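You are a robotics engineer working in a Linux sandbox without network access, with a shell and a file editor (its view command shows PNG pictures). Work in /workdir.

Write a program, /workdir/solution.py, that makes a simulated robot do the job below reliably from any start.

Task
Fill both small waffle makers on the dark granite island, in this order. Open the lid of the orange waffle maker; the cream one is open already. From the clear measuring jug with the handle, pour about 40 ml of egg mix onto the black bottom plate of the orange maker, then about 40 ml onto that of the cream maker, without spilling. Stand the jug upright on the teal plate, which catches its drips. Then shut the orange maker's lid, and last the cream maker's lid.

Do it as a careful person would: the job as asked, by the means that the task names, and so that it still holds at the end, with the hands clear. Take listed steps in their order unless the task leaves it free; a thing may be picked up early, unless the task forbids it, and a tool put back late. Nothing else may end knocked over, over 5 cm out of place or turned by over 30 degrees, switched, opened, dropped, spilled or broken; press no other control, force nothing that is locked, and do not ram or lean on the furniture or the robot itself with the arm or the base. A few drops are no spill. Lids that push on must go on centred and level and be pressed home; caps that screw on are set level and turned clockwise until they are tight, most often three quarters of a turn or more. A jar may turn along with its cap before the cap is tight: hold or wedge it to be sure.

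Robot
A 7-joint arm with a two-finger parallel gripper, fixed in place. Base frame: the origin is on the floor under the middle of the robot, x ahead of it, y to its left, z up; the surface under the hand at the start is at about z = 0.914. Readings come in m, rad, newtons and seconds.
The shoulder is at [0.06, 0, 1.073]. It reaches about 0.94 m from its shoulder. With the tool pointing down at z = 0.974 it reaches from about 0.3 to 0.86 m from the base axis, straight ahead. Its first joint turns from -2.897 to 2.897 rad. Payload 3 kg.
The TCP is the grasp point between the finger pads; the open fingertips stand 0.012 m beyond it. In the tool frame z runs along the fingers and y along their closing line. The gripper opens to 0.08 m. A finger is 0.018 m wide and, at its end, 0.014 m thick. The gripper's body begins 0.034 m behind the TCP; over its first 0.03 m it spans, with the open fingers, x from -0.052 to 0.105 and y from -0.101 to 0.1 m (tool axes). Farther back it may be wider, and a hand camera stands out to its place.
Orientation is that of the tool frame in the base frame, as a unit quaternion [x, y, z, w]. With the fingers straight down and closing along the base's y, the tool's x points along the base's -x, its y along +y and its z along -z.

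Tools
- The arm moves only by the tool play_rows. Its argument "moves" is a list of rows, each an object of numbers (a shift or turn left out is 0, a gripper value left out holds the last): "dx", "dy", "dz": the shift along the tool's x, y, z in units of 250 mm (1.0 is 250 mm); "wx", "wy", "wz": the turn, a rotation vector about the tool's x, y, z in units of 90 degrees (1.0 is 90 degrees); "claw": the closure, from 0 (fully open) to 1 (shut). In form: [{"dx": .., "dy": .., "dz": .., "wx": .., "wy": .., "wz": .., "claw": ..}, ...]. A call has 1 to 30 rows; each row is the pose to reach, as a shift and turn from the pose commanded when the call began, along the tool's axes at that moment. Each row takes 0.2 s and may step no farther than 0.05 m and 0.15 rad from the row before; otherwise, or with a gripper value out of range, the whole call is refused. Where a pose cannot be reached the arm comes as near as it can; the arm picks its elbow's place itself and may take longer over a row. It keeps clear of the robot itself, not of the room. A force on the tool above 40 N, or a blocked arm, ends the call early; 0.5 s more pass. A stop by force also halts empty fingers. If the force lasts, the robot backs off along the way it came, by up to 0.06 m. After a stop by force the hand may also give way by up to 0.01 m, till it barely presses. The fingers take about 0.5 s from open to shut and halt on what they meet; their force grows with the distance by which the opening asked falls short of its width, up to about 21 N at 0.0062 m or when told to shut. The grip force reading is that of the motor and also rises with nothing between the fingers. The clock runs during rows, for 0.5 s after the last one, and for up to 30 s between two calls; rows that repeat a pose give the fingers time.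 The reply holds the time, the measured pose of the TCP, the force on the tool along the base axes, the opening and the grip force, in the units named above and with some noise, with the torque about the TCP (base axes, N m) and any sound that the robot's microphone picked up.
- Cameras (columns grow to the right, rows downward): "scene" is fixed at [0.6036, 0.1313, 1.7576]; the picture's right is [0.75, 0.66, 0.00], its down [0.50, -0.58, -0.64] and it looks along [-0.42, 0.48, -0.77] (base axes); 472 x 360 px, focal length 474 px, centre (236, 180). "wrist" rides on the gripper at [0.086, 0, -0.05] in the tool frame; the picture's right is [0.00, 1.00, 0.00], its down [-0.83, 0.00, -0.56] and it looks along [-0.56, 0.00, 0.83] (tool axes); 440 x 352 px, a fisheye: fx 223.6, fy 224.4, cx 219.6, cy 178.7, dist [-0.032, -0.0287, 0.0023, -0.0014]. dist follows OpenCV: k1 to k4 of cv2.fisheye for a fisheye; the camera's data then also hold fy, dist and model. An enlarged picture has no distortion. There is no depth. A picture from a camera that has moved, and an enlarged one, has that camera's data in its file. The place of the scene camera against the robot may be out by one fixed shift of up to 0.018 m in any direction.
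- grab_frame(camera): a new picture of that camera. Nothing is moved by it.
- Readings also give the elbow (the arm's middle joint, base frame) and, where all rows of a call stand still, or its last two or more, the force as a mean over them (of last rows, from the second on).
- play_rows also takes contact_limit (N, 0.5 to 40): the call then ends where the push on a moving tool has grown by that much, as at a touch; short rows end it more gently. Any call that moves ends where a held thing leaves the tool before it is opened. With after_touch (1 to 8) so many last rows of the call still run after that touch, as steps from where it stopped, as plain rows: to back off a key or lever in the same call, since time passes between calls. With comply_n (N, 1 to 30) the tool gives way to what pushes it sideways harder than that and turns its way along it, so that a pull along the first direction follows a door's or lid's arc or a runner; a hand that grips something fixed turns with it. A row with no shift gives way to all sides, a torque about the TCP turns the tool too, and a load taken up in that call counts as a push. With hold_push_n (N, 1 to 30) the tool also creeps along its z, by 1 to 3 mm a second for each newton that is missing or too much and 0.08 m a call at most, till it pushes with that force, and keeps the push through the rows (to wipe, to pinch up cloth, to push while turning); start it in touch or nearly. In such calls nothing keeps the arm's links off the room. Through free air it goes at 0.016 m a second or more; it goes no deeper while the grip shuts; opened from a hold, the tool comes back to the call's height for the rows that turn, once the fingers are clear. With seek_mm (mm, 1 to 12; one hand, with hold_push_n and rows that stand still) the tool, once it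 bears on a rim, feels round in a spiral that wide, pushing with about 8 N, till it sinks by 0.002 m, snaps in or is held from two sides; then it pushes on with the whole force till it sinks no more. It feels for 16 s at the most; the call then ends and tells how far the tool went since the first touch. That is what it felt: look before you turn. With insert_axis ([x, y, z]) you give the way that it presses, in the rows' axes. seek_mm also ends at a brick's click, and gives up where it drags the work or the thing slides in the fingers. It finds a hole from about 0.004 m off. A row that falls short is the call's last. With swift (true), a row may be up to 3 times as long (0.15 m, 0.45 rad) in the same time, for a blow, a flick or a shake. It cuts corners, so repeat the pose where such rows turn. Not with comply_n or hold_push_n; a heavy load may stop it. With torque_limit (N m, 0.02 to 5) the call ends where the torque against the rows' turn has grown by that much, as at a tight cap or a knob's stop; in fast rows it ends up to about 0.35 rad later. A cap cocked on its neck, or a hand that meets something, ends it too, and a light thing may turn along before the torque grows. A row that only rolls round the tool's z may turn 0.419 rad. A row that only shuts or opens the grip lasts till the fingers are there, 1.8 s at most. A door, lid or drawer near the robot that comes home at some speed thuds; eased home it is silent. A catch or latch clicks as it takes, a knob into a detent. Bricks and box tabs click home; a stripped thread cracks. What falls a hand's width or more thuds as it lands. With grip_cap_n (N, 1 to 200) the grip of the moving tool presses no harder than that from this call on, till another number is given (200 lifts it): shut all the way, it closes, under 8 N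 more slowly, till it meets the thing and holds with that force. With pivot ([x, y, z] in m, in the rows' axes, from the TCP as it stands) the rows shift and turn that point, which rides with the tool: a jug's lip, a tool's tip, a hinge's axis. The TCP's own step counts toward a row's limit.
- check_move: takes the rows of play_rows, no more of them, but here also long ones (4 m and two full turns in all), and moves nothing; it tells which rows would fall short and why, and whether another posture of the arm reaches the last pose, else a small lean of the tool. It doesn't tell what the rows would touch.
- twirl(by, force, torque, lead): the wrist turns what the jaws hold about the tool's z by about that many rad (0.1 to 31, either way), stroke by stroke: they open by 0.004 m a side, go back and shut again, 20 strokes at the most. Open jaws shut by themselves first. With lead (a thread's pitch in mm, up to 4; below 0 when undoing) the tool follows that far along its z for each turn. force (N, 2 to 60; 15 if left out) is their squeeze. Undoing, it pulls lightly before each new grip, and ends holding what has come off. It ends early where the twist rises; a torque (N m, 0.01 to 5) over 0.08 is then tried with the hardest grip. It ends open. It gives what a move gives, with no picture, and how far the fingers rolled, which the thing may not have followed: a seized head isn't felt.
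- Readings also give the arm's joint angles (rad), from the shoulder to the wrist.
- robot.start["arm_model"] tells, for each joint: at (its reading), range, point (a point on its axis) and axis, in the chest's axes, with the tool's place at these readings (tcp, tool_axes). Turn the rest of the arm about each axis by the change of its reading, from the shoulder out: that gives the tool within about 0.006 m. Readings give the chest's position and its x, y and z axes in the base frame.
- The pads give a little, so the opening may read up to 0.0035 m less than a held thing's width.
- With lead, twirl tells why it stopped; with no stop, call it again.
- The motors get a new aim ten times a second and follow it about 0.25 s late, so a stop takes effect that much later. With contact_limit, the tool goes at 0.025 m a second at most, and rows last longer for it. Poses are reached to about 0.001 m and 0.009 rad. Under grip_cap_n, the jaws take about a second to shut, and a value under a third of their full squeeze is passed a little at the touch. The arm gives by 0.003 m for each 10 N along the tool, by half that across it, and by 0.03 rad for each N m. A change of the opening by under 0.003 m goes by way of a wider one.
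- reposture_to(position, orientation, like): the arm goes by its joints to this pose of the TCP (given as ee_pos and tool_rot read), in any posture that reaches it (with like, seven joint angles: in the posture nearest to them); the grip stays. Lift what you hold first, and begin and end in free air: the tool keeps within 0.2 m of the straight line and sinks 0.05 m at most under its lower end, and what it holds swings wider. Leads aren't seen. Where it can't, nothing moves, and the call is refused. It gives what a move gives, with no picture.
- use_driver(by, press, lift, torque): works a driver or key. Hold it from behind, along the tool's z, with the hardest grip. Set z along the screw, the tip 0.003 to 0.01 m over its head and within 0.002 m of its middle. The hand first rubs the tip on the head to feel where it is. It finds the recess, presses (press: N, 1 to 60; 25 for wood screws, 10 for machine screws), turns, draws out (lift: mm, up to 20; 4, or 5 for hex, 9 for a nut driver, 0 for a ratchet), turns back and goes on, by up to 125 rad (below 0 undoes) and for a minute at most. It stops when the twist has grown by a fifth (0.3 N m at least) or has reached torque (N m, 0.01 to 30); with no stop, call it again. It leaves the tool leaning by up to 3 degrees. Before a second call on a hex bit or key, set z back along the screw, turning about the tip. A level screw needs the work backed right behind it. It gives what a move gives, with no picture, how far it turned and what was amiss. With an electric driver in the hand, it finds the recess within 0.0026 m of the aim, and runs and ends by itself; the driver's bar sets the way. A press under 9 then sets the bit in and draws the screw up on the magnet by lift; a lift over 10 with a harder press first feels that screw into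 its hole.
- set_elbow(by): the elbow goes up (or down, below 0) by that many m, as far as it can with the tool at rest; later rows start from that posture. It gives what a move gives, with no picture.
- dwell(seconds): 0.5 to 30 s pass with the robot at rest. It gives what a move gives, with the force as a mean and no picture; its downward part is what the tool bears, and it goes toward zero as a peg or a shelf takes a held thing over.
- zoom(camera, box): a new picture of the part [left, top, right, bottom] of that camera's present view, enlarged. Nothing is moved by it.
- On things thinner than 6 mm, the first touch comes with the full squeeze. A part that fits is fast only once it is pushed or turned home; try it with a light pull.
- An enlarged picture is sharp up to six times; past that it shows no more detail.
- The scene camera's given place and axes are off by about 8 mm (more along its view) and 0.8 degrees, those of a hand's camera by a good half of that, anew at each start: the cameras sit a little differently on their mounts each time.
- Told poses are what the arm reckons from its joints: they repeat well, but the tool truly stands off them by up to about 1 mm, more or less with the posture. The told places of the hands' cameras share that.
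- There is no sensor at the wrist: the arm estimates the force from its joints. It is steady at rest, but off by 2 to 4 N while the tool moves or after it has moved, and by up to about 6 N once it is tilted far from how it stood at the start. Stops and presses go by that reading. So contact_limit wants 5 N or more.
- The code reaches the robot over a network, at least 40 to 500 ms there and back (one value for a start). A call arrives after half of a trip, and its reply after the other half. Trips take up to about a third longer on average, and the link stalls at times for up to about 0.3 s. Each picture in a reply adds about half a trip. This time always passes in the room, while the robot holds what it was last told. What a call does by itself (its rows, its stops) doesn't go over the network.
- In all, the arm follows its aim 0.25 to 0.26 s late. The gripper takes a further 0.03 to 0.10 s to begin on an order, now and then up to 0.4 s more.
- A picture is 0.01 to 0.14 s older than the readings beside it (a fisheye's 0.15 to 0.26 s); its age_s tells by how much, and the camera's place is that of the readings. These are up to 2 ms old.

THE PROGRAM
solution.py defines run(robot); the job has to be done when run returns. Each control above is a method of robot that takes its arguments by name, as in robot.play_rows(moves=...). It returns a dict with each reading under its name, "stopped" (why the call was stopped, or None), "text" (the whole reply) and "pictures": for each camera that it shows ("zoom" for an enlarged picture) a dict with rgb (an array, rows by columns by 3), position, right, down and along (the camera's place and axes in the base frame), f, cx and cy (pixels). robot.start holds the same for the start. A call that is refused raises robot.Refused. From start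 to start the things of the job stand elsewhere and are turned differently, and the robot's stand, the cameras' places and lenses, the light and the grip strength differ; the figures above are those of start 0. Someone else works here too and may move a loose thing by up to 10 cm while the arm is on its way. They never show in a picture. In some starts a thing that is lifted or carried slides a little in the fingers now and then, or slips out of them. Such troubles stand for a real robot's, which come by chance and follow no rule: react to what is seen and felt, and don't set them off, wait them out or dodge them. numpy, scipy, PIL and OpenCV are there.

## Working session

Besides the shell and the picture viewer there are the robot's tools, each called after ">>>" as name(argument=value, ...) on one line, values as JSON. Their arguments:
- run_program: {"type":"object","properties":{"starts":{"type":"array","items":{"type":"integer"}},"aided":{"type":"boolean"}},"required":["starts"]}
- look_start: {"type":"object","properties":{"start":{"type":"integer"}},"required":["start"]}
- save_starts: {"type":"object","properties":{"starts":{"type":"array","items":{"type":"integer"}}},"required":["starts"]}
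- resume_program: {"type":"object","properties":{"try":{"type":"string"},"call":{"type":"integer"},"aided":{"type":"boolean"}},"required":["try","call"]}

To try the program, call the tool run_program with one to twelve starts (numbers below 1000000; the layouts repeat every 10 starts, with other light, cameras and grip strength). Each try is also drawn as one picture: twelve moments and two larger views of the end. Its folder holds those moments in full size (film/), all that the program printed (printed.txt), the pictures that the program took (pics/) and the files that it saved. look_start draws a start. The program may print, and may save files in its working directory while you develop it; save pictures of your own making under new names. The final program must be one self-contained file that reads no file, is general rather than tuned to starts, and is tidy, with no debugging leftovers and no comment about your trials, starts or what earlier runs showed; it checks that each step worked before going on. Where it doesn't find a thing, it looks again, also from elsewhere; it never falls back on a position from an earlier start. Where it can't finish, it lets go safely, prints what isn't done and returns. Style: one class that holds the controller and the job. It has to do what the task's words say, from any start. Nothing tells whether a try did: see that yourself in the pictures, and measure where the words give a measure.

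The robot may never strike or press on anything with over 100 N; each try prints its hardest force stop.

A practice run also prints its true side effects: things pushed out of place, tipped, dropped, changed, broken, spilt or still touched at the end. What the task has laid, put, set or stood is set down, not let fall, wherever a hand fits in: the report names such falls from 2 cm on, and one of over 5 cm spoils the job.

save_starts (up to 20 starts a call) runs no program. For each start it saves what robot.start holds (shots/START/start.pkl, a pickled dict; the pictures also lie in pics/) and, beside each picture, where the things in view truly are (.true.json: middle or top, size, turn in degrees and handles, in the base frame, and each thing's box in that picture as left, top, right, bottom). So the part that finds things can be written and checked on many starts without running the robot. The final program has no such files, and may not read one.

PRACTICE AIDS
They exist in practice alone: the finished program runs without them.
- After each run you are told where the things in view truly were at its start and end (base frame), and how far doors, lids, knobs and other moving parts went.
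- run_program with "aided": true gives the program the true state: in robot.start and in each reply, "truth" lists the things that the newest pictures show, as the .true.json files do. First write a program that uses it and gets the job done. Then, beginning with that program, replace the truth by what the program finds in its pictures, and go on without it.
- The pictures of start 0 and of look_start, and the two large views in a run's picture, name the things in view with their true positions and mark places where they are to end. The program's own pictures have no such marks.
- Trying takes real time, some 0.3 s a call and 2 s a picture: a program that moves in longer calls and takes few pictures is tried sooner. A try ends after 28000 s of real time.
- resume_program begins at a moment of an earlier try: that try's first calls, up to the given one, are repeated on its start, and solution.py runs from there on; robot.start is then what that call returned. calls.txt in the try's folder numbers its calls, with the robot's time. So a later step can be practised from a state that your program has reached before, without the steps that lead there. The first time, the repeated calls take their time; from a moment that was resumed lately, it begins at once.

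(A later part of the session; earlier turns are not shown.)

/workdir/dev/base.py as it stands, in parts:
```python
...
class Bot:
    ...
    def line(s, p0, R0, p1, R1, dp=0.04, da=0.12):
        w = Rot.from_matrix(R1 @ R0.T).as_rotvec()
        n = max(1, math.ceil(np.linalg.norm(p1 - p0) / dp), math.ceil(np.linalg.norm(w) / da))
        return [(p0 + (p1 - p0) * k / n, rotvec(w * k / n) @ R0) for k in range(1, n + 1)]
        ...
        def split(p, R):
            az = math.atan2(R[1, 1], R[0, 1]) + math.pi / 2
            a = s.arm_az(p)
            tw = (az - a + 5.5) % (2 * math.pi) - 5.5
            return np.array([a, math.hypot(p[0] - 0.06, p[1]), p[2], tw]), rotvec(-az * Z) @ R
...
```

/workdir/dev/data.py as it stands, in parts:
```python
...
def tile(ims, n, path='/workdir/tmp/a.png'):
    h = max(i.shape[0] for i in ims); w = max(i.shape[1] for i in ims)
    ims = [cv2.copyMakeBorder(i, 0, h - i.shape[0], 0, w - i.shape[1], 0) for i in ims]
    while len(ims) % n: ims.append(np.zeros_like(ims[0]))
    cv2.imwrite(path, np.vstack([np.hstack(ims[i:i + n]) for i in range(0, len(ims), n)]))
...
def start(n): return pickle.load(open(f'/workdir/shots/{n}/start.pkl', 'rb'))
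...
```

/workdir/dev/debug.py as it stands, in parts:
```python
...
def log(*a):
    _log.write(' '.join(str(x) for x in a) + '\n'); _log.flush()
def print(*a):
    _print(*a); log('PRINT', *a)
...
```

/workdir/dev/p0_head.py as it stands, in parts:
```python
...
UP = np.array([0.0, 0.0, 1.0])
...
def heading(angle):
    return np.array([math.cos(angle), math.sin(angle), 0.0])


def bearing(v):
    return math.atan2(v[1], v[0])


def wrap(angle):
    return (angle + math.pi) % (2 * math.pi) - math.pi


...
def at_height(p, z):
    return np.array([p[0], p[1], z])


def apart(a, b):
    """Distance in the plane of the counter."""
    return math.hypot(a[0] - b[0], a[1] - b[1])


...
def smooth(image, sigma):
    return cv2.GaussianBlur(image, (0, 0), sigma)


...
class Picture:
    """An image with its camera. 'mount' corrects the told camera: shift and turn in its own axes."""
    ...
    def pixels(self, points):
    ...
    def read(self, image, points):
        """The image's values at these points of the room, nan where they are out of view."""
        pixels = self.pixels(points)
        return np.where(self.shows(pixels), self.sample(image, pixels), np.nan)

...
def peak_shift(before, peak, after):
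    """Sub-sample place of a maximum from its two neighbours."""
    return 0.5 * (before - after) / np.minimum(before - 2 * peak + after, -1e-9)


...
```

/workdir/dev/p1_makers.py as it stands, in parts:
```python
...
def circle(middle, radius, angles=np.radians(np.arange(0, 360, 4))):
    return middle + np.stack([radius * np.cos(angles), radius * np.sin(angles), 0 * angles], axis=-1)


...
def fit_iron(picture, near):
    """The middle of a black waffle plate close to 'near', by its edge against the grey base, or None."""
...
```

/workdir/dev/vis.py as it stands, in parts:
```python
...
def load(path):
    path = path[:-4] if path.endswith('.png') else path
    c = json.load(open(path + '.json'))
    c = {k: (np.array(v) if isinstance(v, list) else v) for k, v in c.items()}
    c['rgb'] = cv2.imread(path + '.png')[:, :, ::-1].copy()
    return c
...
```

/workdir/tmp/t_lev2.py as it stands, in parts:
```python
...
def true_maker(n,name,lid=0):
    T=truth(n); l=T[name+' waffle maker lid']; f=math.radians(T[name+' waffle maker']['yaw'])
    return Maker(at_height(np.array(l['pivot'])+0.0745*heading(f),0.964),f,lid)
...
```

```bash
cd /workdir; cat tmp/t_lev2.py; cat runs/026_start15/log.txt | cut -c1-220; ls runs/026_start15/ runs/026_start15/pics | head -120; nproc
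```

```text
import sys; sys.path.insert(0,'dev')
from data import *
L=lib(); globals().update({k:v for k,v in L.items() if k[0]!='_'})
def true_maker(n,name,lid=0):
    T=truth(n); l=T[name+' waffle maker lid']; f=math.radians(T[name+' waffle maker']['yaw'])
    return Maker(at_height(np.array(l['pivot'])+0.0745*heading(f),0.964),f,lid)
def err(a,b): return None if a is None else np.r_[(a.middle-b.middle)[:2]@turn(b.front*UP)[:2,:2]*1e3,math.degrees(wrap(a.front-b.front))].round(1)
if __name__=='__main__':
  for run,n in (('022_start5',5),('023_start5',5),('014_start0',0)):
    dry=None
    for f in sorted(glob.glob(f'runs/{run}/pics/*_zoom.png')):
        c=load(f)
        if c['position'][2]>1.5: continue
        P=Picture(c,MOUNTS[n]); k=int(f[-12:-9]); m=true_maker(n,'orange' if k<125 else 'cream')
        mid=fit_iron(P,m.middle); y=yellowness(P,mid,m.front+math.pi-0.4)
        if dry is None or k==131: dry=np.median(y)
        print(run,k,'y',np.percentile(y,[5,50,70,95]).round(3),'wet',np.mean(y>dry+0.04).round(2),'V',round(read_volume(P,mid),1))
[0 0s] > survey (.)
[19 23s] calibrate_mount ([ 0.0012 -0.0053  0.0009  0.0021  0.0016 -0.0009] 619) 
[21 26s] find_plate Plate(0.2054,0.7027) 
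[21 26s] find_plate Plate(0.2162,0.6988) 
   fit_lid cream (Maker(0.3688,0.4814,-117.7,lid 102) 0.544) shift 5.265
[21 26s] find_plate Plate(0.2132,0.6960) 
[21 26s] find_plate Plate(0.2210,0.6932) 
[21 26s] > set_lid (. orange 1.780)
STATE 21 {'mount': [0.00124, -0.00534, 0.00093, 0.00215, 0.0016, -0.00092], 'hub': [0.3074, 0.3394, 1.33], 'places': {'orange maker': [0.4425, 0.4275, 0.99], 'cream maker': [0.3652, 0.4848, 0.964], 'teal plate': [0.221, 
[26 36s] locate Maker(0.4746,0.4126,-126.8,lid 0) orange maker
[26 36s] > swing_lid (. orange Maker(0.4746,0.4126,-126.8,lid 0) 1.780)
   fit_lid orange (Maker(0.4740,0.4115,-127.9,lid 0) 0.605) shift 1.200
[45 64s] locate Maker(0.4750,0.4131,-126.2,lid 102) orange maker
[49 67s] locate Maker(0.4750,0.4128,-126.5,lid 102) orange maker
[49 67s] > take_jug (.)
STATE 49 {'mount': [0.00124, -0.00534, 0.00093, 0.00215, 0.0016, -0.00092], 'hub': [0.3074, 0.3394, 1.33], 'places': {'orange maker': [0.475, 0.4128, 0.964], 'cream maker': [0.3652, 0.4848, 0.964], 'teal plate': [0.221, 
[55 76s] fit_jug Jug(0.1034,0.3222,166.8) 
[55 76s] locate Jug(0.1034,0.3222,166.8) jug
[55 76s] > lift_jug (. Jug(0.1034,0.3222,166.8))
[61 84s] fit_jug Jug(0.1048,0.3232,165.6) 
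[67 96s] > let_jug_swing (.)
[76 113s] hold Hold(68.5,0.0862,0.1190) true Hold(69.5,0.0883,0.1210)
[79 116s] hold Hold(69.1,0.0879,0.1225) true Hold(71.7,0.0886,0.1214)
[82 118s] hold Hold(77.9,0.0876,0.1218) true Hold(79.9,0.0891,0.1223)
[85 124s] > fill (. orange)
STATE 85 {'mount': [0.00124, -0.00534, 0.00093, 0.00215, 0.0016, -0.00092], 'hub': [0.3074, 0.3394, 1.33], 'places': {'orange maker': [0.475, 0.4128, 0.964], 'cream maker': [0.3652, 0.4848, 0.964], 'teal plate': [0.221, 
[92 133s] hold Hold(78.9,0.0873,0.1204) true Hold(79.9,0.0888,0.1220)
[93 135s] approach Maker(0.4754,0.4152,-127.5,lid 102) 
[95 136s] hold Hold(78.4,0.0880,0.1219) true Hold(80.1,0.0889,0.1217)
      y [0.023 0.041 0.045 0.051 0.066]
   tip [97 138.5s] 61.00 -> 61.04
   tip [98 139.8s] 63.00 -> 62.77
      y [0.039 0.054 0.058 0.063 0.075]
   tip [101 142.7s] 63.86 -> 64.26
      y [0.04  0.055 0.059 0.064 0.076]
   tip [104 145.6s] 65.46 -> 65.24
      y [0.041 0.057 0.061 0.066 0.078]
   tip [107 148.6s] 66.44 -> 66.57
      y [0.041 0.057 0.061 0.066 0.079]
   tip [110 151.3s] 67.07 -> 67.25
      y [0.042 0.057 0.06  0.066 0.079]
   tip [113 154.1s] 67.72 -> 67.84
      y [0.042 0.059 0.063 0.07  0.133]
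   tip [116 156.8s] 68.34 -> 68.31
      y [0.047 0.064 0.072 0.106 0.146]
   tip [119 159.5s] 68.56 -> 68.67
      y [0.054 0.084 0.11  0.129 0.153]
[126 168s] read_volume 41.128 
PRINT The orange maker holds about 41 ml.
[130 173s] read_volume 20.564 
[133 175s] read_volume 43.844 
[136 178s] read_volume 60.528 
END 140 calls 197.7 s; cpu 6
runs/026_start15/:
calls.txt
film
film.png
log.txt
pics
printed.txt
solution.py

runs/026_start15/pics:
000_scene.json
000_scene.png
000_wrist.json
000_wrist.png
003_scene.json
003_scene.png
005_wrist.json
005_wrist.png
012_wrist.json
012_wrist.png
017_wrist.json
017_wrist.png
022_wrist.json
022_wrist.png
025_scene.json
025_scene.png
031_wrist.json
031_wrist.png
039_wrist.json
039_wrist.png
055_wrist.json
055_wrist.png
060_wrist.json
060_wrist.png
066_wrist.json
066_wrist.png
067_zoom.json
067_zoom.png
075_zoom.json
075_zoom.png
094_zoom.json
094_zoom.png
098_zoom.json
098_zoom.png
101_zoom.json
101_zoom.png
111_wrist.json
111_wrist.png
113_zoom.json
113_zoom.png
117_zoom.json
117_zoom.png
118_zoom.json
118_zoom.png
122_zoom.json
122_zoom.png
126_zoom.json
126_zoom.png
129_zoom.json
129_zoom.png
132_zoom.json
132_zoom.png
136_zoom.json
136_zoom.png
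139_zoom.json
139_zoom.png
142_zoom.json
142_zoom.png
146_zoom.json
146_zoom.png
151_zoom.json
151_zoom.png
156_zoom.json
156_zoom.png
159_zoom.json
159_zoom.png
162_zoom.json
162_zoom.png
2
```

```bash
cd /workdir; cat > tmp/lev.py <<'EOF'
import sys; sys.path.insert(0,'dev'); sys.path.insert(0,'tmp')
from t_lev2 import *
import re, ast
def mount_of(run):
    for l in open(f'runs/{run}/log.txt'):
        if l.startswith('STATE'):
            return np.array(ast.literal_eval(l.split(' ',2)[2])['mount'])
TRUE={12:38,13:51,14:36,15:18,16:48,17:36}
def views(n):
    run=f'026_start{n}'; M=mount_of(run)
    fs=sorted(glob.glob(f'runs/{run}/pics/*_zoom.png'))[-4:]
    return [Picture(load(f),M) for f in fs]
if __name__=='__main__':
    ims=[]
    for n in (15,14,12,13):
        for P in views(n)[:3]:
            ims.append(cv2.resize(P.rgb[:,:,::-1].astype(np.uint8),(440,440)))
            print(n,P.size,P.focal,P.eye)
    tile(ims,3)
EOF
python3 tmp/lev.py
```

```text
15 [440 440] [564.6 564.6] [0.3924 0.3661 1.2232]
15 [440 440] [607.4 607.4] [0.375  0.3519 1.2233]
15 [440 440] [543.7 543.7] [0.4022 0.3681 1.223 ]
14 [440 440] [561.1 561.1] [0.3944 0.3619 1.2276]
14 [440 440] [612.2 612.2] [0.3783 0.3486 1.2273]
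14 [440 440] [534.3 534.3] [0.404  0.3657 1.2276]
12 [440 440] [551. 551.] [0.3187 0.4188 1.2387]
12 [440 440] [605.3 605.3] [0.3009 0.4124 1.2395]
12 [440 440] [568.7 568.7] [0.329  0.4239 1.2387]
13 [440 440] [576.2 576.2] [0.327  0.4635 1.2324]
13 [440 440] [630.2 630.2] [0.3072 0.4566 1.2325]
13 [440 440] [550.6 550.6] [0.3349 0.4694 1.2317]
```

View /workdir/tmp/a.png

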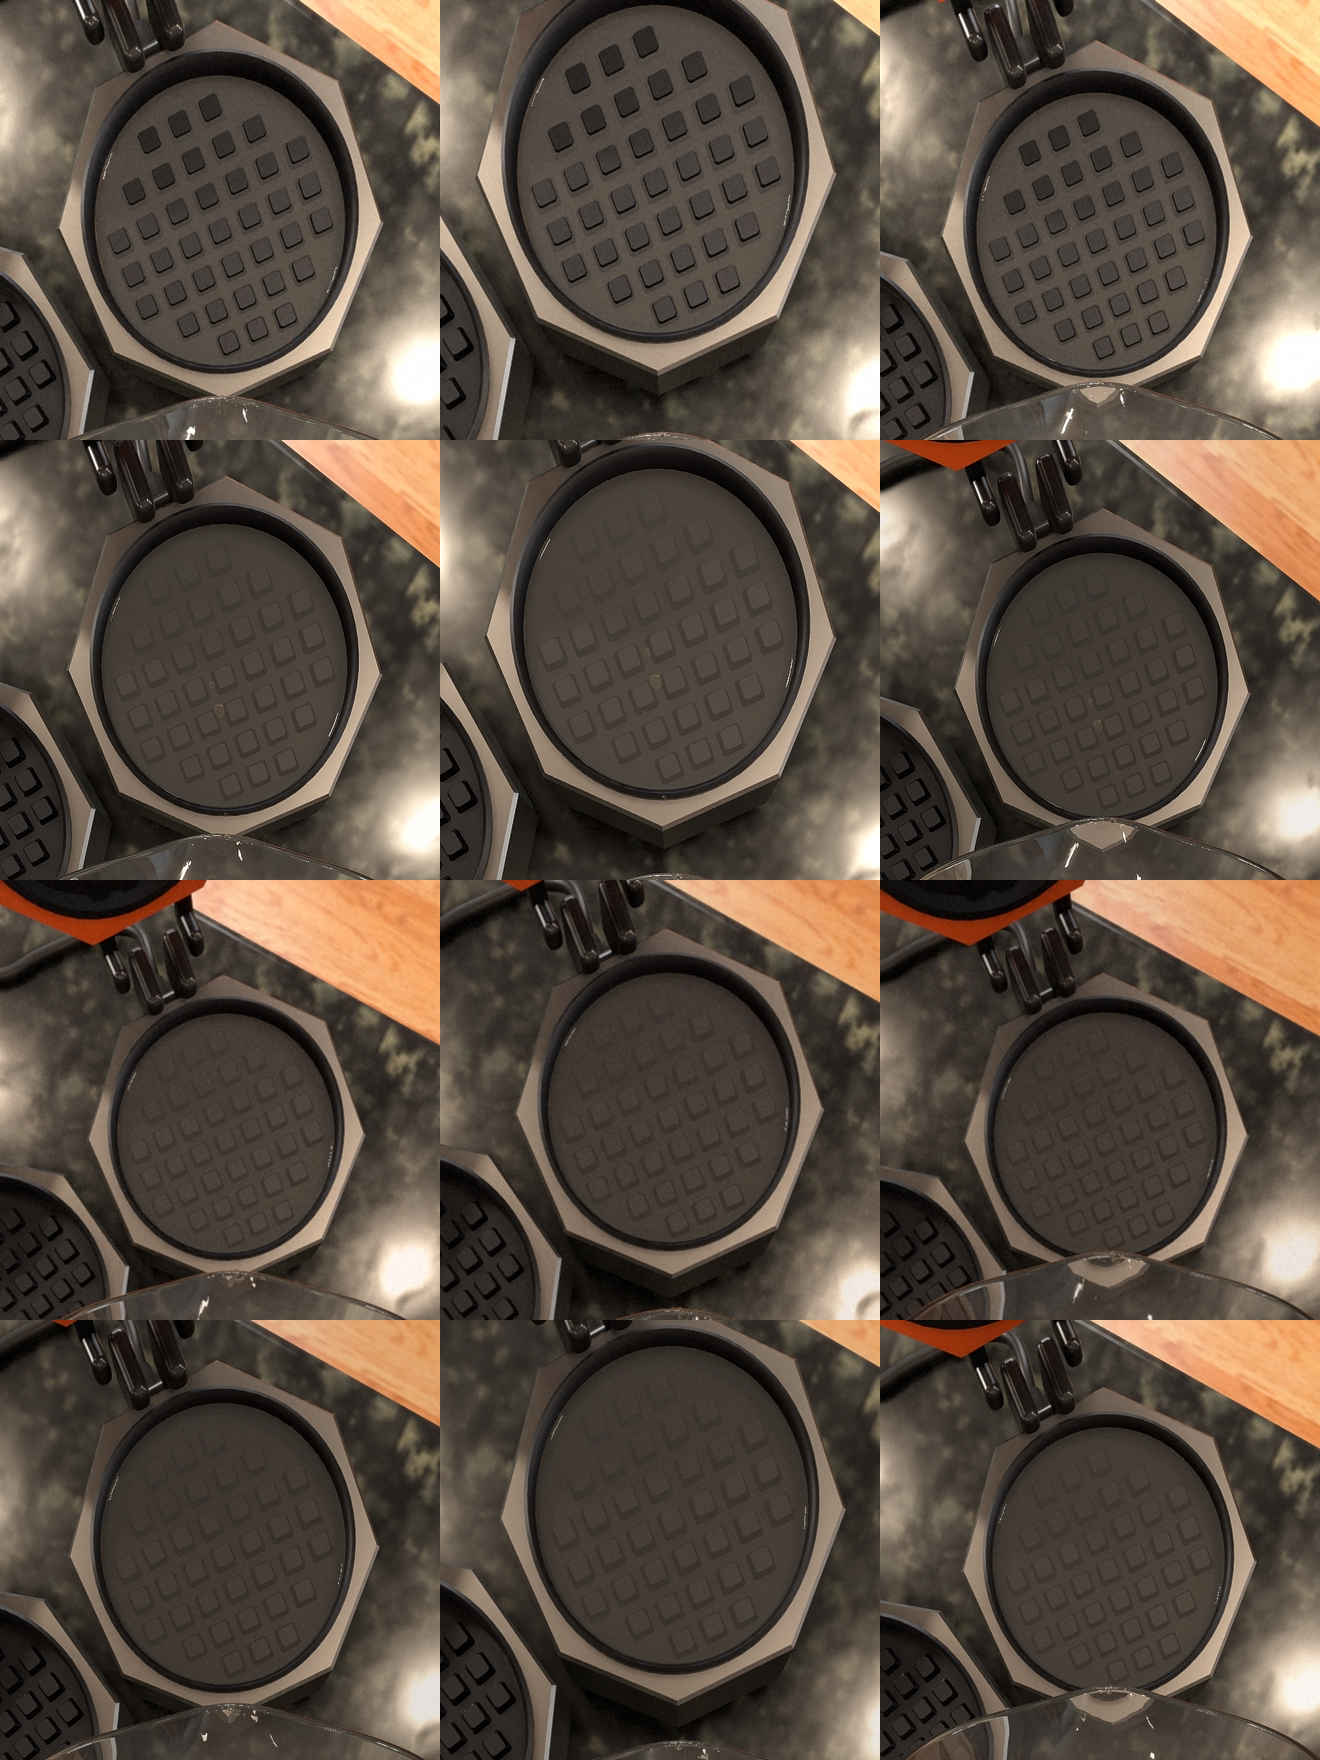

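```bash
cd /workdir; cat > tmp/lev2.py <<'EOF'
import sys; sys.path.insert(0,'tmp')
from lev import *
ims=[]
for n in (15,14,17,12,16,13):
    m=true_maker(n,'orange')
    for P in views(n)[:2]:
        mid=fit_iron(P,m.middle)
        a0=bearing(mid-P.eye); ang=a0+np.radians(np.arange(-180,180,0.3))
        rs=np.arange(0.060,0.042,-0.00015)
        X=np.array([circle(mid,r,ang) for r in rs])
        u=P.pixels(X).astype(np.float32)
        im=cv2.remap(P.rgb[:,:,::-1].copy(),u[...,0],u[...,1],cv2.INTER_CUBIC)
        im=(255*(im.clip(0,255)/160).clip(0,1)**0.6).astype(np.uint8)
        for r in (0.053,0.05,0.047): im[int(round((0.06-r)/0.00015)),::20]=(0,255,0)
        cv2.putText(im,f'{n} {TRUE[n]}',(5,15),0,0.5,(0,0,255),1)
        ims.append(im)
tile(ims,1)
EOF
python3 tmp/lev2.py
```

```text
(no output)
```

View /workdir/tmp/a.png

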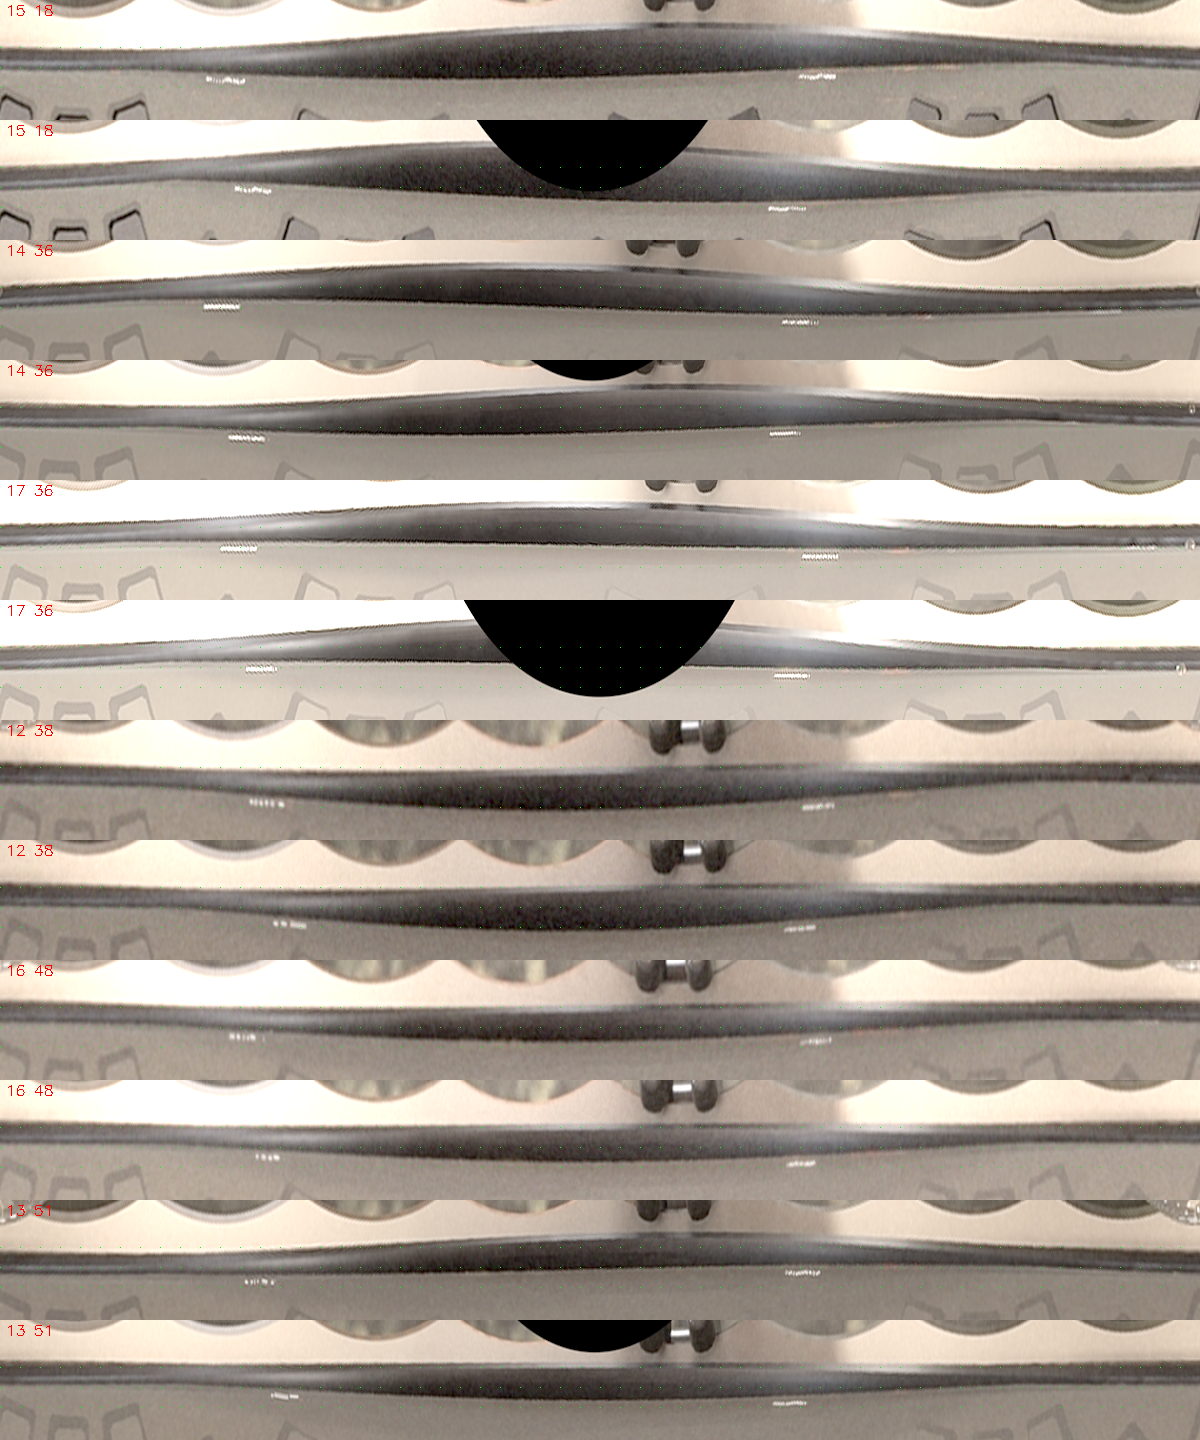

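```bash
cd /workdir; cat > tmp/lev3.py <<'EOF'
import sys; sys.path.insert(0,'tmp')
from lev import *
def edges(P,img,pts,normals,reach,sign):
    """subpixel strongest edge along normals; returns points on the level and strength"""
    t=np.arange(-reach,reach,1e-4)
    X=pts[:,None]+t[None,:,None]*normals[:,None]
    v=P.read(img,X)
    g=sign*ndimage.gaussian_filter1d(v,4,axis=1,order=1)
    ok=np.isfinite(g).all(axis=1); g=np.nan_to_num(g)
    k=np.clip(g.argmax(axis=1),1,len(t)-2); i=np.arange(len(k))
    off=t[k]+1e-4*peak_shift(g[i,k-1],g[i,k],g[i,k+1])
    return pts+off[:,None]*normals, g[i,k]*ok
def lens(P,mid,plot=False):
    img=smooth(P.grey,0.6)
    a0=bearing(mid-P.eye); rel=np.radians(np.arange(-180,180,1.0)); ang=a0+rel
    N=circle(np.zeros(3),1,ang)
    def model(v):
        c=at_height(v,0.964); top=v[2]
        # liquid circle projected onto the top level
        k=(P.eye[2]-0.964)/(P.eye[2]-0.964+v[3]); c2=P.eye+(c-v[3]*UP-P.eye)*k
        return c,top,c2,top*k
    def res(v,E):
        c,r1,c2,r2=model(v)
        return np.maximum(np.linalg.norm(E-c,axis=1)-r1,np.linalg.norm(E-c2,axis=1)-r2)
    v=np.array([*mid[:2],0.0505,0.005])
    for reach in (0.004,0.002,0.001):
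        pts=circle(at_height(v,0.964),v[2],ang); pts=pts-res(v,pts)[:,None]*N
        E,s=edges(P,np.log(img+15) if 0 else img,pts,N,reach,-1)
        ok=s>0.05
        v=least_squares(lambda v:res(v,E[ok])/1e-4,v,loss='cauchy',x_scale=1e-3).x
    return v,res(v,E),s,E,rel
def data():
    for n in (15,14,17,12,16,13):
        for P in views(n): yield n,TRUE[n],P,true_maker(n,'orange')
    for run,V in (('023_start5',29),('022_start5',42)):
        for f in sorted(glob.glob(f'runs/{run}/pics/*_zoom.png'))[-6:]:
            c=load(f)
            if c['position'][2]<1.5: yield 5,V,Picture(c,MOUNTS[5]),true_maker(5,'orange')
if __name__=='__main__':
    import matplotlib; matplotlib.use('Agg'); import matplotlib.pyplot as plt
    fig,ax=plt.subplots(8,1,figsize=(12,14)); k=-1; last=None
    for n,V,P,m in data():
        mid=fit_iron(P,m.middle)
        if mid is None: print(n,'none'); continue
        v,r,s,E,rel=lens(P,mid)
        if (n,V)!=last: k+=1; last=(n,V)
        ax[k].plot(np.degrees(rel),r*1e3,'.',ms=2); ax[k].set_ylim(-.6,.6); ax[k].set_title(f'{n} {V}',fontsize=8)
        print(n,V,'theta %.0f'%math.degrees(math.atan2(apart(P.eye,mid),P.eye[2]-.964)),'c',((v[:2]-m.middle[:2])*1e3).round(1),'R %.2f d %.2f'%(v[2]*1e3,v[3]*1e3),'V~%.1f'%(80-v[3]*7760),'in',np.mean(abs(r)<2e-4).round(2))
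    plt.tight_layout(); plt.savefig('tmp/a.png',dpi=90)
EOF
python3 tmp/lev3.py
```

```text
Traceback (most recent call last):
  File "/workdir/tmp/lev3.py", line 40, in <module>
    import matplotlib; matplotlib.use('Agg'); import matplotlib.pyplot as plt
    ^^^^^^^^^^^^^^^^^
ModuleNotFoundError: No module named 'matplotlib'
```

```bash
cd /workdir; cat >> dev/data.py <<'EOF'
def plot(series, xr, yr, w=1000, h=130, title=''):
    im = np.full((h, w, 3), 255, np.uint8); cols = [(200,0,0),(0,140,0),(0,0,220),(0,150,200),(160,0,160),(80,80,80)]
    cv2.line(im, (0, int(h * yr[1] / (yr[1] - yr[0]))), (w, int(h * yr[1] / (yr[1] - yr[0]))), (200, 200, 200), 1); cv2.line(im, (0, 0), (w, 0), (0, 0, 0), 1)
    for k, (x, y) in enumerate(series):
        for a, b in zip(x, y):
            if np.isfinite(b): cv2.circle(im, (int((a - xr[0]) / (xr[1] - xr[0]) * w), int(np.clip((yr[1] - b) / (yr[1] - yr[0]), -1, 2) * h)), 1, cols[k % 6], -1)
    cv2.putText(im, title, (4, 14), 0, 0.45, (0, 0, 0), 1); return im
EOF
python3 - <<'EOF'
s=open('/workdir/tmp/lev3.py').read()
s=s[:s.index("if __name__")]+'''if __name__=='__main__':
    S={}
    for n,V,P,m in data():
        mid=fit_iron(P,m.middle)
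        if mid is None: print(n,'none'); continue
        v,r,s,E,rel=lens(P,mid)
        S.setdefault((n,V),[]).append((np.degrees(rel),r*1e3))
        print(n,V,'theta %.0f'%math.degrees(math.atan2(apart(P.eye,mid),P.eye[2]-.964)),'c',((v[:2]-m.middle[:2])*1e3).round(1),'R %.2f d %.2f'%(v[2]*1e3,v[3]*1e3),'V~%.1f'%(80-v[3]*7760),'in',np.mean(abs(r)<2e-4).round(2))
    tile([plot(v,(-180,180),(-.6,.6),title=str(k)) for k,v in S.items()],1)
'''
open('/workdir/tmp/lev3.py','w').write(s)
EOF
python3 tmp/lev3.py
```

```text
15 18 theta 20 c [1.1 2.4] R 50.12 d 3.88 V~49.9 in 0.87
15 18 theta 25 c [1.7 3. ] R 50.33 d 5.00 V~41.2 in 0.86
15 18 theta 18 c [1.  1.9] R 49.92 d 2.94 V~57.2 in 0.9
15 18 theta 12 c [1.7 2.1] R 50.74 d 7.51 V~21.7 in 0.85
14 36 theta 20 c [1.9 3.6] R 50.25 d 1.82 V~65.9 in 0.9
14 36 theta 24 c [2.3 4.1] R 50.42 d 2.65 V~59.4 in 0.87
14 36 theta 18 c [1.5 3.3] R 49.98 d 0.35 V~77.3 in 0.88
14 36 theta 12 c [2.2 3.1] R 50.27 d 2.34 V~61.8 in 0.85
17 36 theta 19 c [4.  4.4] R 50.41 d 0.85 V~73.4 in 0.95
17 36 theta 23 c [5.  4.7] R 50.74 d 2.63 V~59.6 in 0.72
17 36 theta 18 c [3.4 4.3] R 50.24 d -0.00 V~80.0 in 0.94
17 36 theta 11 c [3.4 3.8] R 50.19 d 0.29 V~77.7 in 0.83
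12 38 theta 22 c [-2.3  0.3] R 49.28 d 2.74 V~58.7 in 0.94
12 38 theta 26 c [-2.2  0. ] R 49.36 d 3.32 V~54.2 in 0.92
12 38 theta 20 c [-2.7  0. ] R 49.02 d 1.54 V~68.0 in 0.87
12 38 theta 15 c [-1.3  1.4] R 49.61 d 4.94 V~41.6 in 0.87
16 48 theta 21 c [-0.7 -1. ] R 49.63 d 1.34 V~69.6 in 0.94
16 48 theta 24 c [-0.7 -0.9] R 49.76 d 2.13 V~63.4 in 0.94
16 48 theta 19 c [-1.  -0.8] R 49.40 d -0.43 V~83.3 in 0.87
16 48 theta 13 c [0.4 0.6] R 50.30 d 5.61 V~36.4 in 0.85
13 51 theta 22 c [ 0.1 -0.2] R 49.97 d 2.26 V~62.4 in 0.93
13 51 theta 26 c [ 0.2 -0.4] R 50.01 d 2.68 V~59.2 in 0.93
13 51 theta 20 c [-0.6 -0.4] R 49.46 d -1.30 V~90.1 in 0.86
13 51 theta 15 c [1.1 0.7] R 50.36 d 4.91 V~41.9 in 0.86
5 29 theta 1 c [15549.3 -7888.4] R 34764.70 d 149846.24 V~-1162726.8 in 0.01
5 29 theta 1 c [-2121.4  3431.9] R 13853.53 d 67731.42 V~-525515.8 in 0.01
5 29 theta 10 c [-0.7 -1.1] R 48.77 d -0.00 V~80.0 in 0.74
5 29 theta 20 c [-0.9 -1. ] R 49.46 d 3.52 V~52.7 in 0.88
5 29 theta 34 c [-0.3 -0.6] R 49.89 d 5.47 V~37.6 in 0.92
5 42 theta 1 c [169.7 303.9] R 6510.60 d 32395.33 V~-251307.7 in 0.02
5 42 theta 1 c [-16.8  50.2] R 902.44 d 4277.47 V~-33113.2 in 0.08
5 42 theta 10 c [-0.7 -1. ] R 49.22 d -0.00 V~80.0 in 0.71
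5 42 theta 20 c [-1.2 -1.3] R 49.28 d -3.05 V~103.7 in 0.91
5 42 theta 34 c [-0.1 -0.4] R 49.99 d 3.95 V~49.4 in 0.84
```

View /workdir/tmp/a.png

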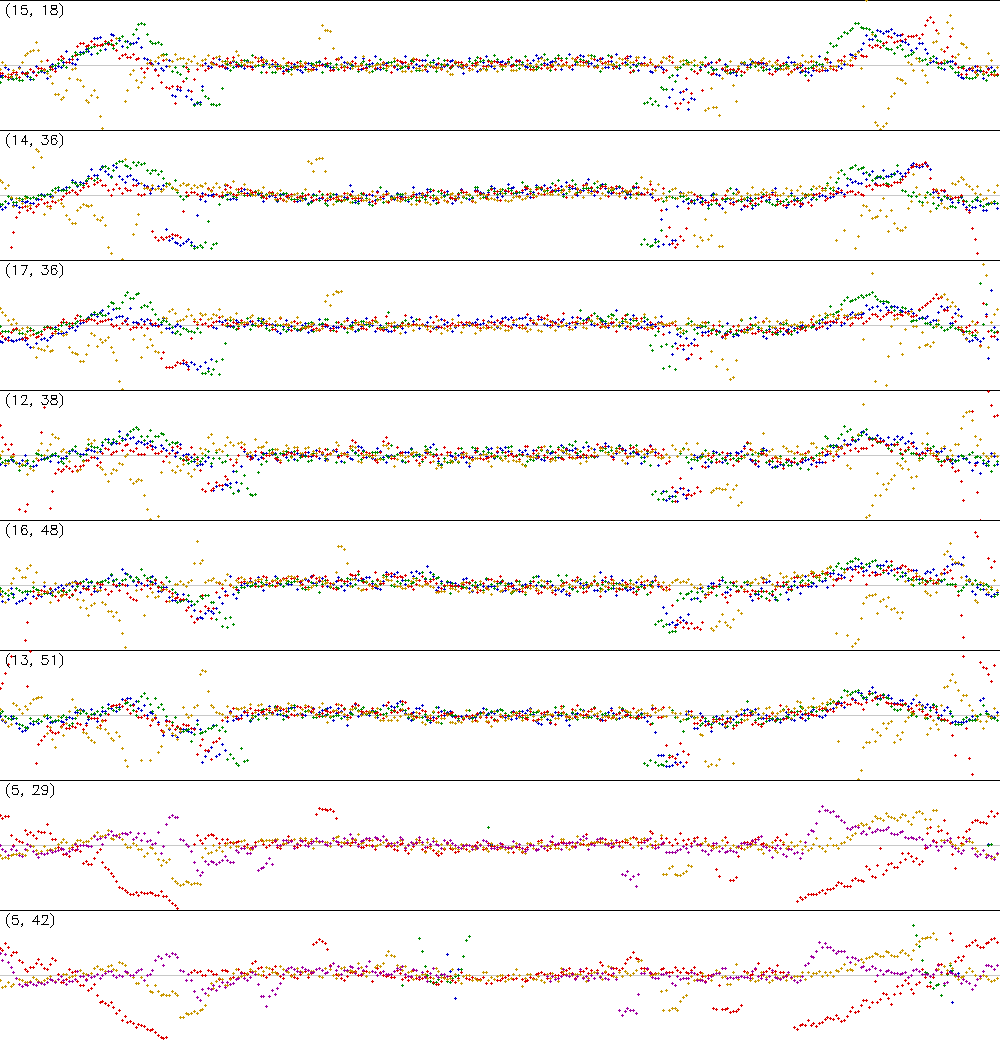

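```bash
cd /workdir; cat > tmp/lev4.py <<'EOF'
import sys; sys.path.insert(0,'tmp')
from lev3 import *
def fit_circle(P,img,mid,R,ang,reaches,sign):
    N=circle(np.zeros(3),1,ang); v=np.array([*mid[:2],R])
    for reach in reaches:
        E,s=edges(P,img,circle(at_height(v,0.964),v[2],ang),N,reach,sign); ok=s>0.05
        res=lambda v:np.linalg.norm(E[:,:2]-v[:2],axis=1)-v[2]
        v=least_squares(lambda v:res(v)[ok]/1e-4,v,loss='cauchy',x_scale=1e-3).x
    return v,res(v),s
def fit_oct(P,img,mid,front):
    k=np.repeat(np.arange(8),30); along=np.tile(np.linspace(-0.019,0.019,30),8)
    v=np.array([*mid[:2],0.0575,front])
    for reach in (0.003,0.0015,0.001):
        N=circle(np.zeros(3),1,v[3]+k*math.pi/4); T=np.cross(UP,N)
        E,s=edges(P,img,at_height(v,0.964)+v[2]*N+along[:,None]*T,N,reach,-1); ok=s>0.3
        res=lambda v:np.sum((E-at_height(v,0.964))*circle(np.zeros(3),1,v[3]+k*math.pi/4),axis=1)-v[2]
        v=least_squares(lambda v:res(v)[ok]/1e-4,v,loss='cauchy',x_scale=[1e-3,1e-3,1e-3,0.02]).x
    return v,res(v),s,wrap(v[3]+k*math.pi/4+np.arctan(along/0.0575))
if __name__=='__main__':
    S={};rows=[]
    for n,V,P,m in data():
        th=math.atan2(apart(P.eye,m.middle),P.eye[2]-.964)
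        if th<0.1: continue
        mid=fit_iron(P,m.middle); img=smooth(P.grey,0.6); a0=bearing(mid-P.eye); u=heading(a0)[:2]; w=heading(a0+math.pi/2)[:2]
        o,r,s,ang=fit_oct(P,img,mid,m.front)
        b,rb,sb=fit_circle(P,img,at_height(o,0.964)-0.002*heading(a0),0.0497,a0+np.radians(np.arange(-110,110.1)),(0.003,0.001),-1)
        # near rim
        an=a0+np.radians(np.arange(150,210.1)); E,sn=edges(P,img,circle(at_height(o,0.964),0.0505,an),circle(np.zeros(3),1,an),0.0015,-1)
        rn=np.median(np.linalg.norm(E[:,:2]-o[:2],axis=1))
        S.setdefault((n,V),[]).append((np.degrees(wrap(ang-a0)),np.where(s>0.3,r*1e3,np.nan)))
        off=(o[:2]-b[:2])@u; d=off/math.tan(th)
        print(n,V,'th %.0f'%math.degrees(th),'apo %.2f'%(o[2]*1e3),'Rl/apo*57.5 %.2f'%(b[2]/o[2]*57.5),'off %.2f side %.2f'%(off*1e3,(o[:2]-b[:2])@w*1e3),'d %.2f'%(d*1e3),'rn %.2f'%(rn/o[2]*57.5),'V+ %.1f'%(V+d*7760))
    tile([plot(v,(-180,180),(-.6,.6),title=str(k)) for k,v in S.items()],1)
EOF
python3 tmp/lev4.py
```

```text
15 18 th 20 apo 58.61 Rl/apo*57.5 48.43 off 1.95 side -0.01 d 5.37 rn 49.67 V+ 59.7
15 18 th 24 apo 58.58 Rl/apo*57.5 48.44 off 2.37 side -0.05 d 5.27 rn 49.50 V+ 58.9
15 18 th 18 apo 58.59 Rl/apo*57.5 48.42 off 1.74 side 0.00 d 5.32 rn 49.71 V+ 59.3
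15 18 th 12 apo 58.64 Rl/apo*57.5 48.36 off 1.42 side 0.06 d 6.64 rn 49.49 V+ 69.5
14 36 th 20 apo 58.46 Rl/apo*57.5 49.05 off 1.00 side -0.06 d 2.79 rn 49.73 V+ 57.6
14 36 th 24 apo 58.44 Rl/apo*57.5 49.08 off 1.12 side -0.07 d 2.55 rn 49.57 V+ 55.8
14 36 th 18 apo 58.48 Rl/apo*57.5 49.05 off 0.92 side -0.02 d 2.88 rn 49.85 V+ 58.4
14 36 th 12 apo 58.62 Rl/apo*57.5 48.90 off 1.02 side 0.14 d 4.88 rn 49.71 V+ 73.9
17 36 th 19 apo 58.88 Rl/apo*57.5 49.04 off 0.96 side -0.03 d 2.80 rn 49.80 V+ 57.8
17 36 th 23 apo 58.83 Rl/apo*57.5 49.08 off 1.12 side -0.04 d 2.66 rn 49.60 V+ 56.6
17 36 th 17 apo 58.86 Rl/apo*57.5 49.06 off 0.88 side -0.02 d 2.86 rn 49.91 V+ 58.2
17 36 th 11 apo 58.79 Rl/apo*57.5 49.06 off 0.67 side 0.02 d 3.43 rn 49.54 V+ 62.6
12 38 th 23 apo 57.12 Rl/apo*57.5 49.07 off 1.12 side -0.05 d 2.68 rn 49.83 V+ 58.8
12 38 th 26 apo 57.07 Rl/apo*57.5 49.11 off 1.31 side -0.04 d 2.71 rn 49.82 V+ 59.0
12 38 th 21 apo 57.05 Rl/apo*57.5 49.10 off 0.97 side -0.01 d 2.60 rn 49.95 V+ 58.2
12 38 th 15 apo 57.10 Rl/apo*57.5 49.11 off 0.88 side 0.09 d 3.32 rn 49.83 V+ 63.8
16 48 th 21 apo 57.41 Rl/apo*57.5 49.45 off 0.44 side -0.01 d 1.15 rn 49.70 V+ 56.9
16 48 th 24 apo 57.38 Rl/apo*57.5 49.44 off 0.56 side -0.02 d 1.24 rn 49.63 V+ 57.6
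16 48 th 19 apo 57.45 Rl/apo*57.5 49.42 off 0.40 side 0.01 d 1.15 rn 49.82 V+ 57.0
16 48 th 13 apo 57.38 Rl/apo*57.5 49.43 off 0.48 side 0.10 d 2.03 rn 49.69 V+ 63.8
13 51 th 22 apo 57.89 Rl/apo*57.5 49.20 off -0.06 side -0.69 d -0.15 rn 50.16 V+ 49.9
13 51 th 26 apo 57.39 Rl/apo*57.5 49.57 off 0.54 side -0.02 d 1.13 rn 49.56 V+ 59.8
13 51 th 20 apo 57.39 Rl/apo*57.5 49.55 off 0.45 side 0.01 d 1.22 rn 49.83 V+ 60.5
13 51 th 14 apo 57.46 Rl/apo*57.5 49.52 off 0.52 side 0.10 d 2.01 rn 49.70 V+ 66.6
5 29 th 10 apo 57.69 Rl/apo*57.5 48.64 off 0.77 side 0.29 d 4.27 rn 49.49 V+ 62.2
5 29 th 20 apo 57.48 Rl/apo*57.5 48.80 off 1.47 side 0.02 d 3.96 rn 49.68 V+ 59.7
5 29 th 34 apo 57.51 Rl/apo*57.5 48.77 off 2.73 side 0.00 d 4.08 rn 49.41 V+ 60.6
5 42 th 10 apo 57.77 Rl/apo*57.5 49.01 off 0.61 side 0.40 d 3.48 rn 49.71 V+ 69.0
5 42 th 20 apo 57.54 Rl/apo*57.5 49.24 off 0.88 side 0.03 d 2.40 rn 49.65 V+ 60.6
5 42 th 34 apo 57.47 Rl/apo*57.5 49.21 off 1.63 side -0.01 d 2.43 rn 49.49 V+ 60.9
```

View /workdir/tmp/a.png

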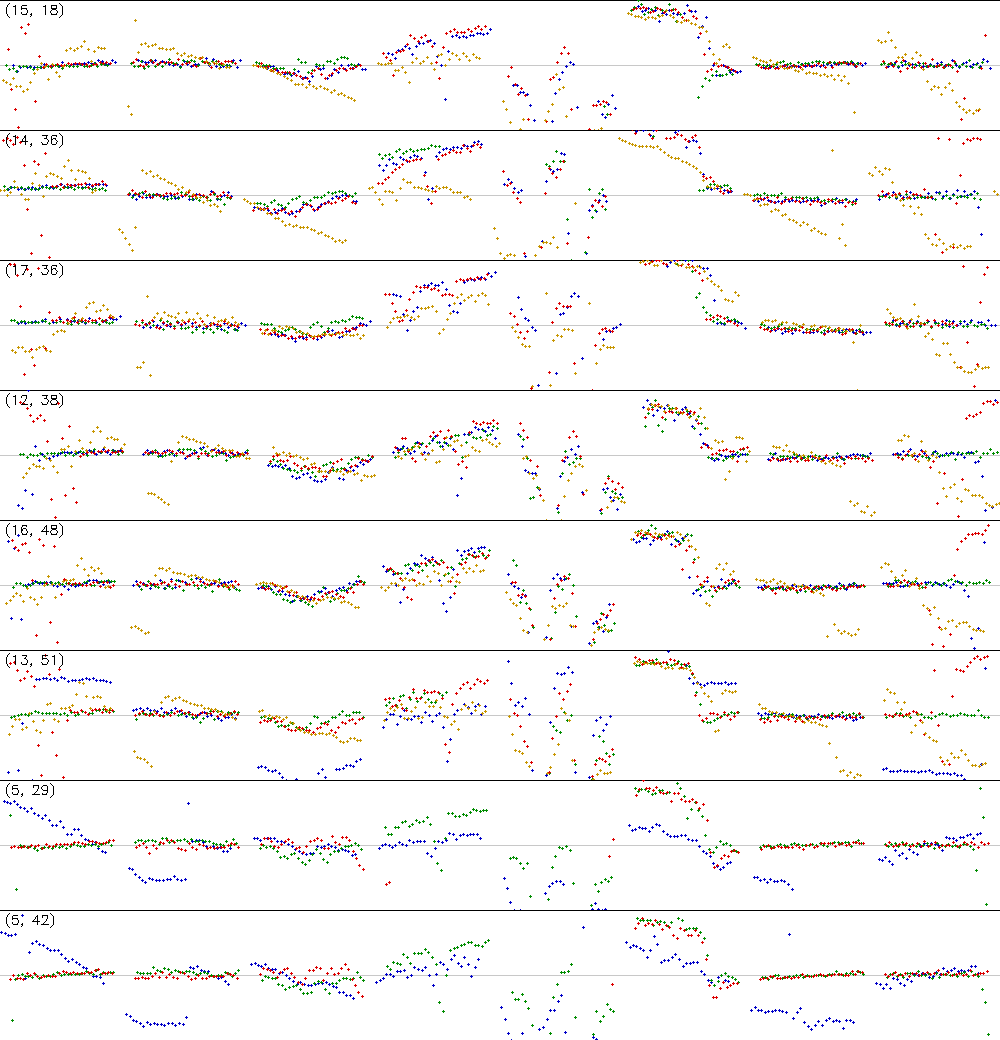

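```bash
cd /workdir; grep -h calibrate runs/026_start*/log.txt; python3 - <<'EOF'
import sys; sys.path.insert(0,'tmp')
from lev import *
for n in range(20):
    T={t['name']:t for cam in ('scene','wrist') for t in json.load(open(f'/workdir/shots/{n}/pics/000_{cam}.true.json'))['things']}
    o=T.get('orange waffle maker',{}); l=T.get('orange waffle maker lid',{})
    s=start(n)
    print(n,o.get('centre'),o.get('size'),l.get('pivot'),s['chest position'], round(s['pictures']['wrist']['f'],1))
EOF
```

```text
[20 32s] calibrate_mount ([ 0.0062 -0.003   0.0086  0.0038 -0.0087 -0.0012] 569) 
[19 20s] calibrate_mount ([-0.0019 -0.0039  0.0111 -0.0093 -0.0065 -0.0062] 562) 
[18 23s] calibrate_mount ([-0.0024  0.0009  0.0008 -0.0013 -0.002   0.0099] 594) 
[20 31s] calibrate_mount ([ 0.0038  0.0024  0.003  -0.004  -0.0057  0.0104] 672) 
[18 21s] calibrate_mount ([ 0.0038 -0.0034 -0.0018  0.0006  0.0049 -0.0078] 568) 
[19 23s] calibrate_mount ([ 0.0012 -0.0053  0.0009  0.0021  0.0016 -0.0009] 619) 
[20 25s] calibrate_mount ([ 0.0053 -0.0011 -0.0038 -0.0103  0.0055  0.0196] 555) 
[19 25s] calibrate_mount ([-0.0033  0.001  -0.0104 -0.0006 -0.0055 -0.0095] 563) 
[18 20s] calibrate_mount ([-0.002   0.0019  0.0003 -0.0008 -0.0121  0.0002] 495) 
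[19 23s] calibrate_mount ([-0.0024 -0.0025 -0.0009  0.0027  0.0059 -0.0071] 552) 
0 [0.481, 0.522, 0.942] [0.145, 0.122, 0.057] [0.518, 0.573, 0.966] [0.0, 0.0, 1.073] 223.6
1 [0.71, 0.029, 0.942] [0.145, 0.122, 0.057] [0.771, 0.039, 0.966] [-0.0001, -0.0, 1.0729] 223.6
2 [0.431, 0.472, 0.942] [0.145, 0.122, 0.057] [0.468, 0.523, 0.966] [-0.0001, -0.0001, 1.0731] 223.6
3 [0.431, 0.522, 0.942] [0.145, 0.122, 0.057] [0.468, 0.573, 0.966] [0.0, 0.0001, 1.0732] 223.6
4 [0.481, 0.422, 0.942] [0.145, 0.122, 0.057] [0.518, 0.473, 0.966] [0.0001, -0.0, 1.073] 223.6
5 [0.481, 0.422, 0.942] [0.145, 0.122, 0.057] [0.518, 0.473, 0.966] [0.0001, 0.0001, 1.073] 223.6
6 [0.431, 0.522, 0.942] [0.145, 0.122, 0.057] [0.468, 0.573, 0.966] [0.0, 0.0002, 1.073] 223.6
7 [0.639, 0.029, 0.942] [0.145, 0.122, 0.057] [0.701, 0.039, 0.966] [0.0001, 0.0001, 1.0732] 223.6
8 [0.431, 0.472, 0.942] [0.145, 0.122, 0.057] [0.468, 0.523, 0.966] [-0.0001, 0.0, 1.0731] 223.6
9 [0.481, 0.422, 0.942] [0.145, 0.122, 0.057] [0.518, 0.473, 0.966] [-0.0002, 0.0001, 1.073] 223.6
10 [0.481, 0.522, 0.942] [0.145, 0.122, 0.057] [0.518, 0.573, 0.966] [0.0001, -0.0, 1.073] 223.6
11 [0.71, 0.029, 0.942] [0.145, 0.122, 0.057] [0.771, 0.039, 0.966] [-0.0001, 0.0001, 1.0729] 223.6
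12 [0.431, 0.472, 0.942] [0.145, 0.122, 0.057] [0.468, 0.523, 0.966] [0.0, -0.0001, 1.0731] 223.6
13 [0.431, 0.522, 0.942] [0.145, 0.122, 0.057] [0.468, 0.573, 0.966] [-0.0001, 0.0001, 1.0731] 223.6
14 [0.481, 0.422, 0.942] [0.145, 0.122, 0.057] [0.518, 0.473, 0.966] [0.0001, 0.0001, 1.0732] 223.6
15 [0.481, 0.422, 0.942] [0.145, 0.122, 0.057] [0.518, 0.473, 0.966] [-0.0, 0.0, 1.073] 223.6
16 [0.431, 0.522, 0.942] [0.145, 0.122, 0.057] [0.468, 0.573, 0.966] [-0.0001, -0.0, 1.0729] 223.6
17 [0.639, 0.029, 0.942] [0.145, 0.122, 0.057] [0.701, 0.039, 0.966] [-0.0, 0.0, 1.0729] 223.6
18 [0.431, 0.472, 0.942] [0.145, 0.122, 0.057] [0.468, 0.523, 0.966] [0.0, -0.0, 1.0732] 223.6
19 [0.481, 0.422, 0.942] [0.145, 0.122, 0.057] [0.518, 0.473, 0.966] [-0.0, 0.0, 1.073] 223.6
```

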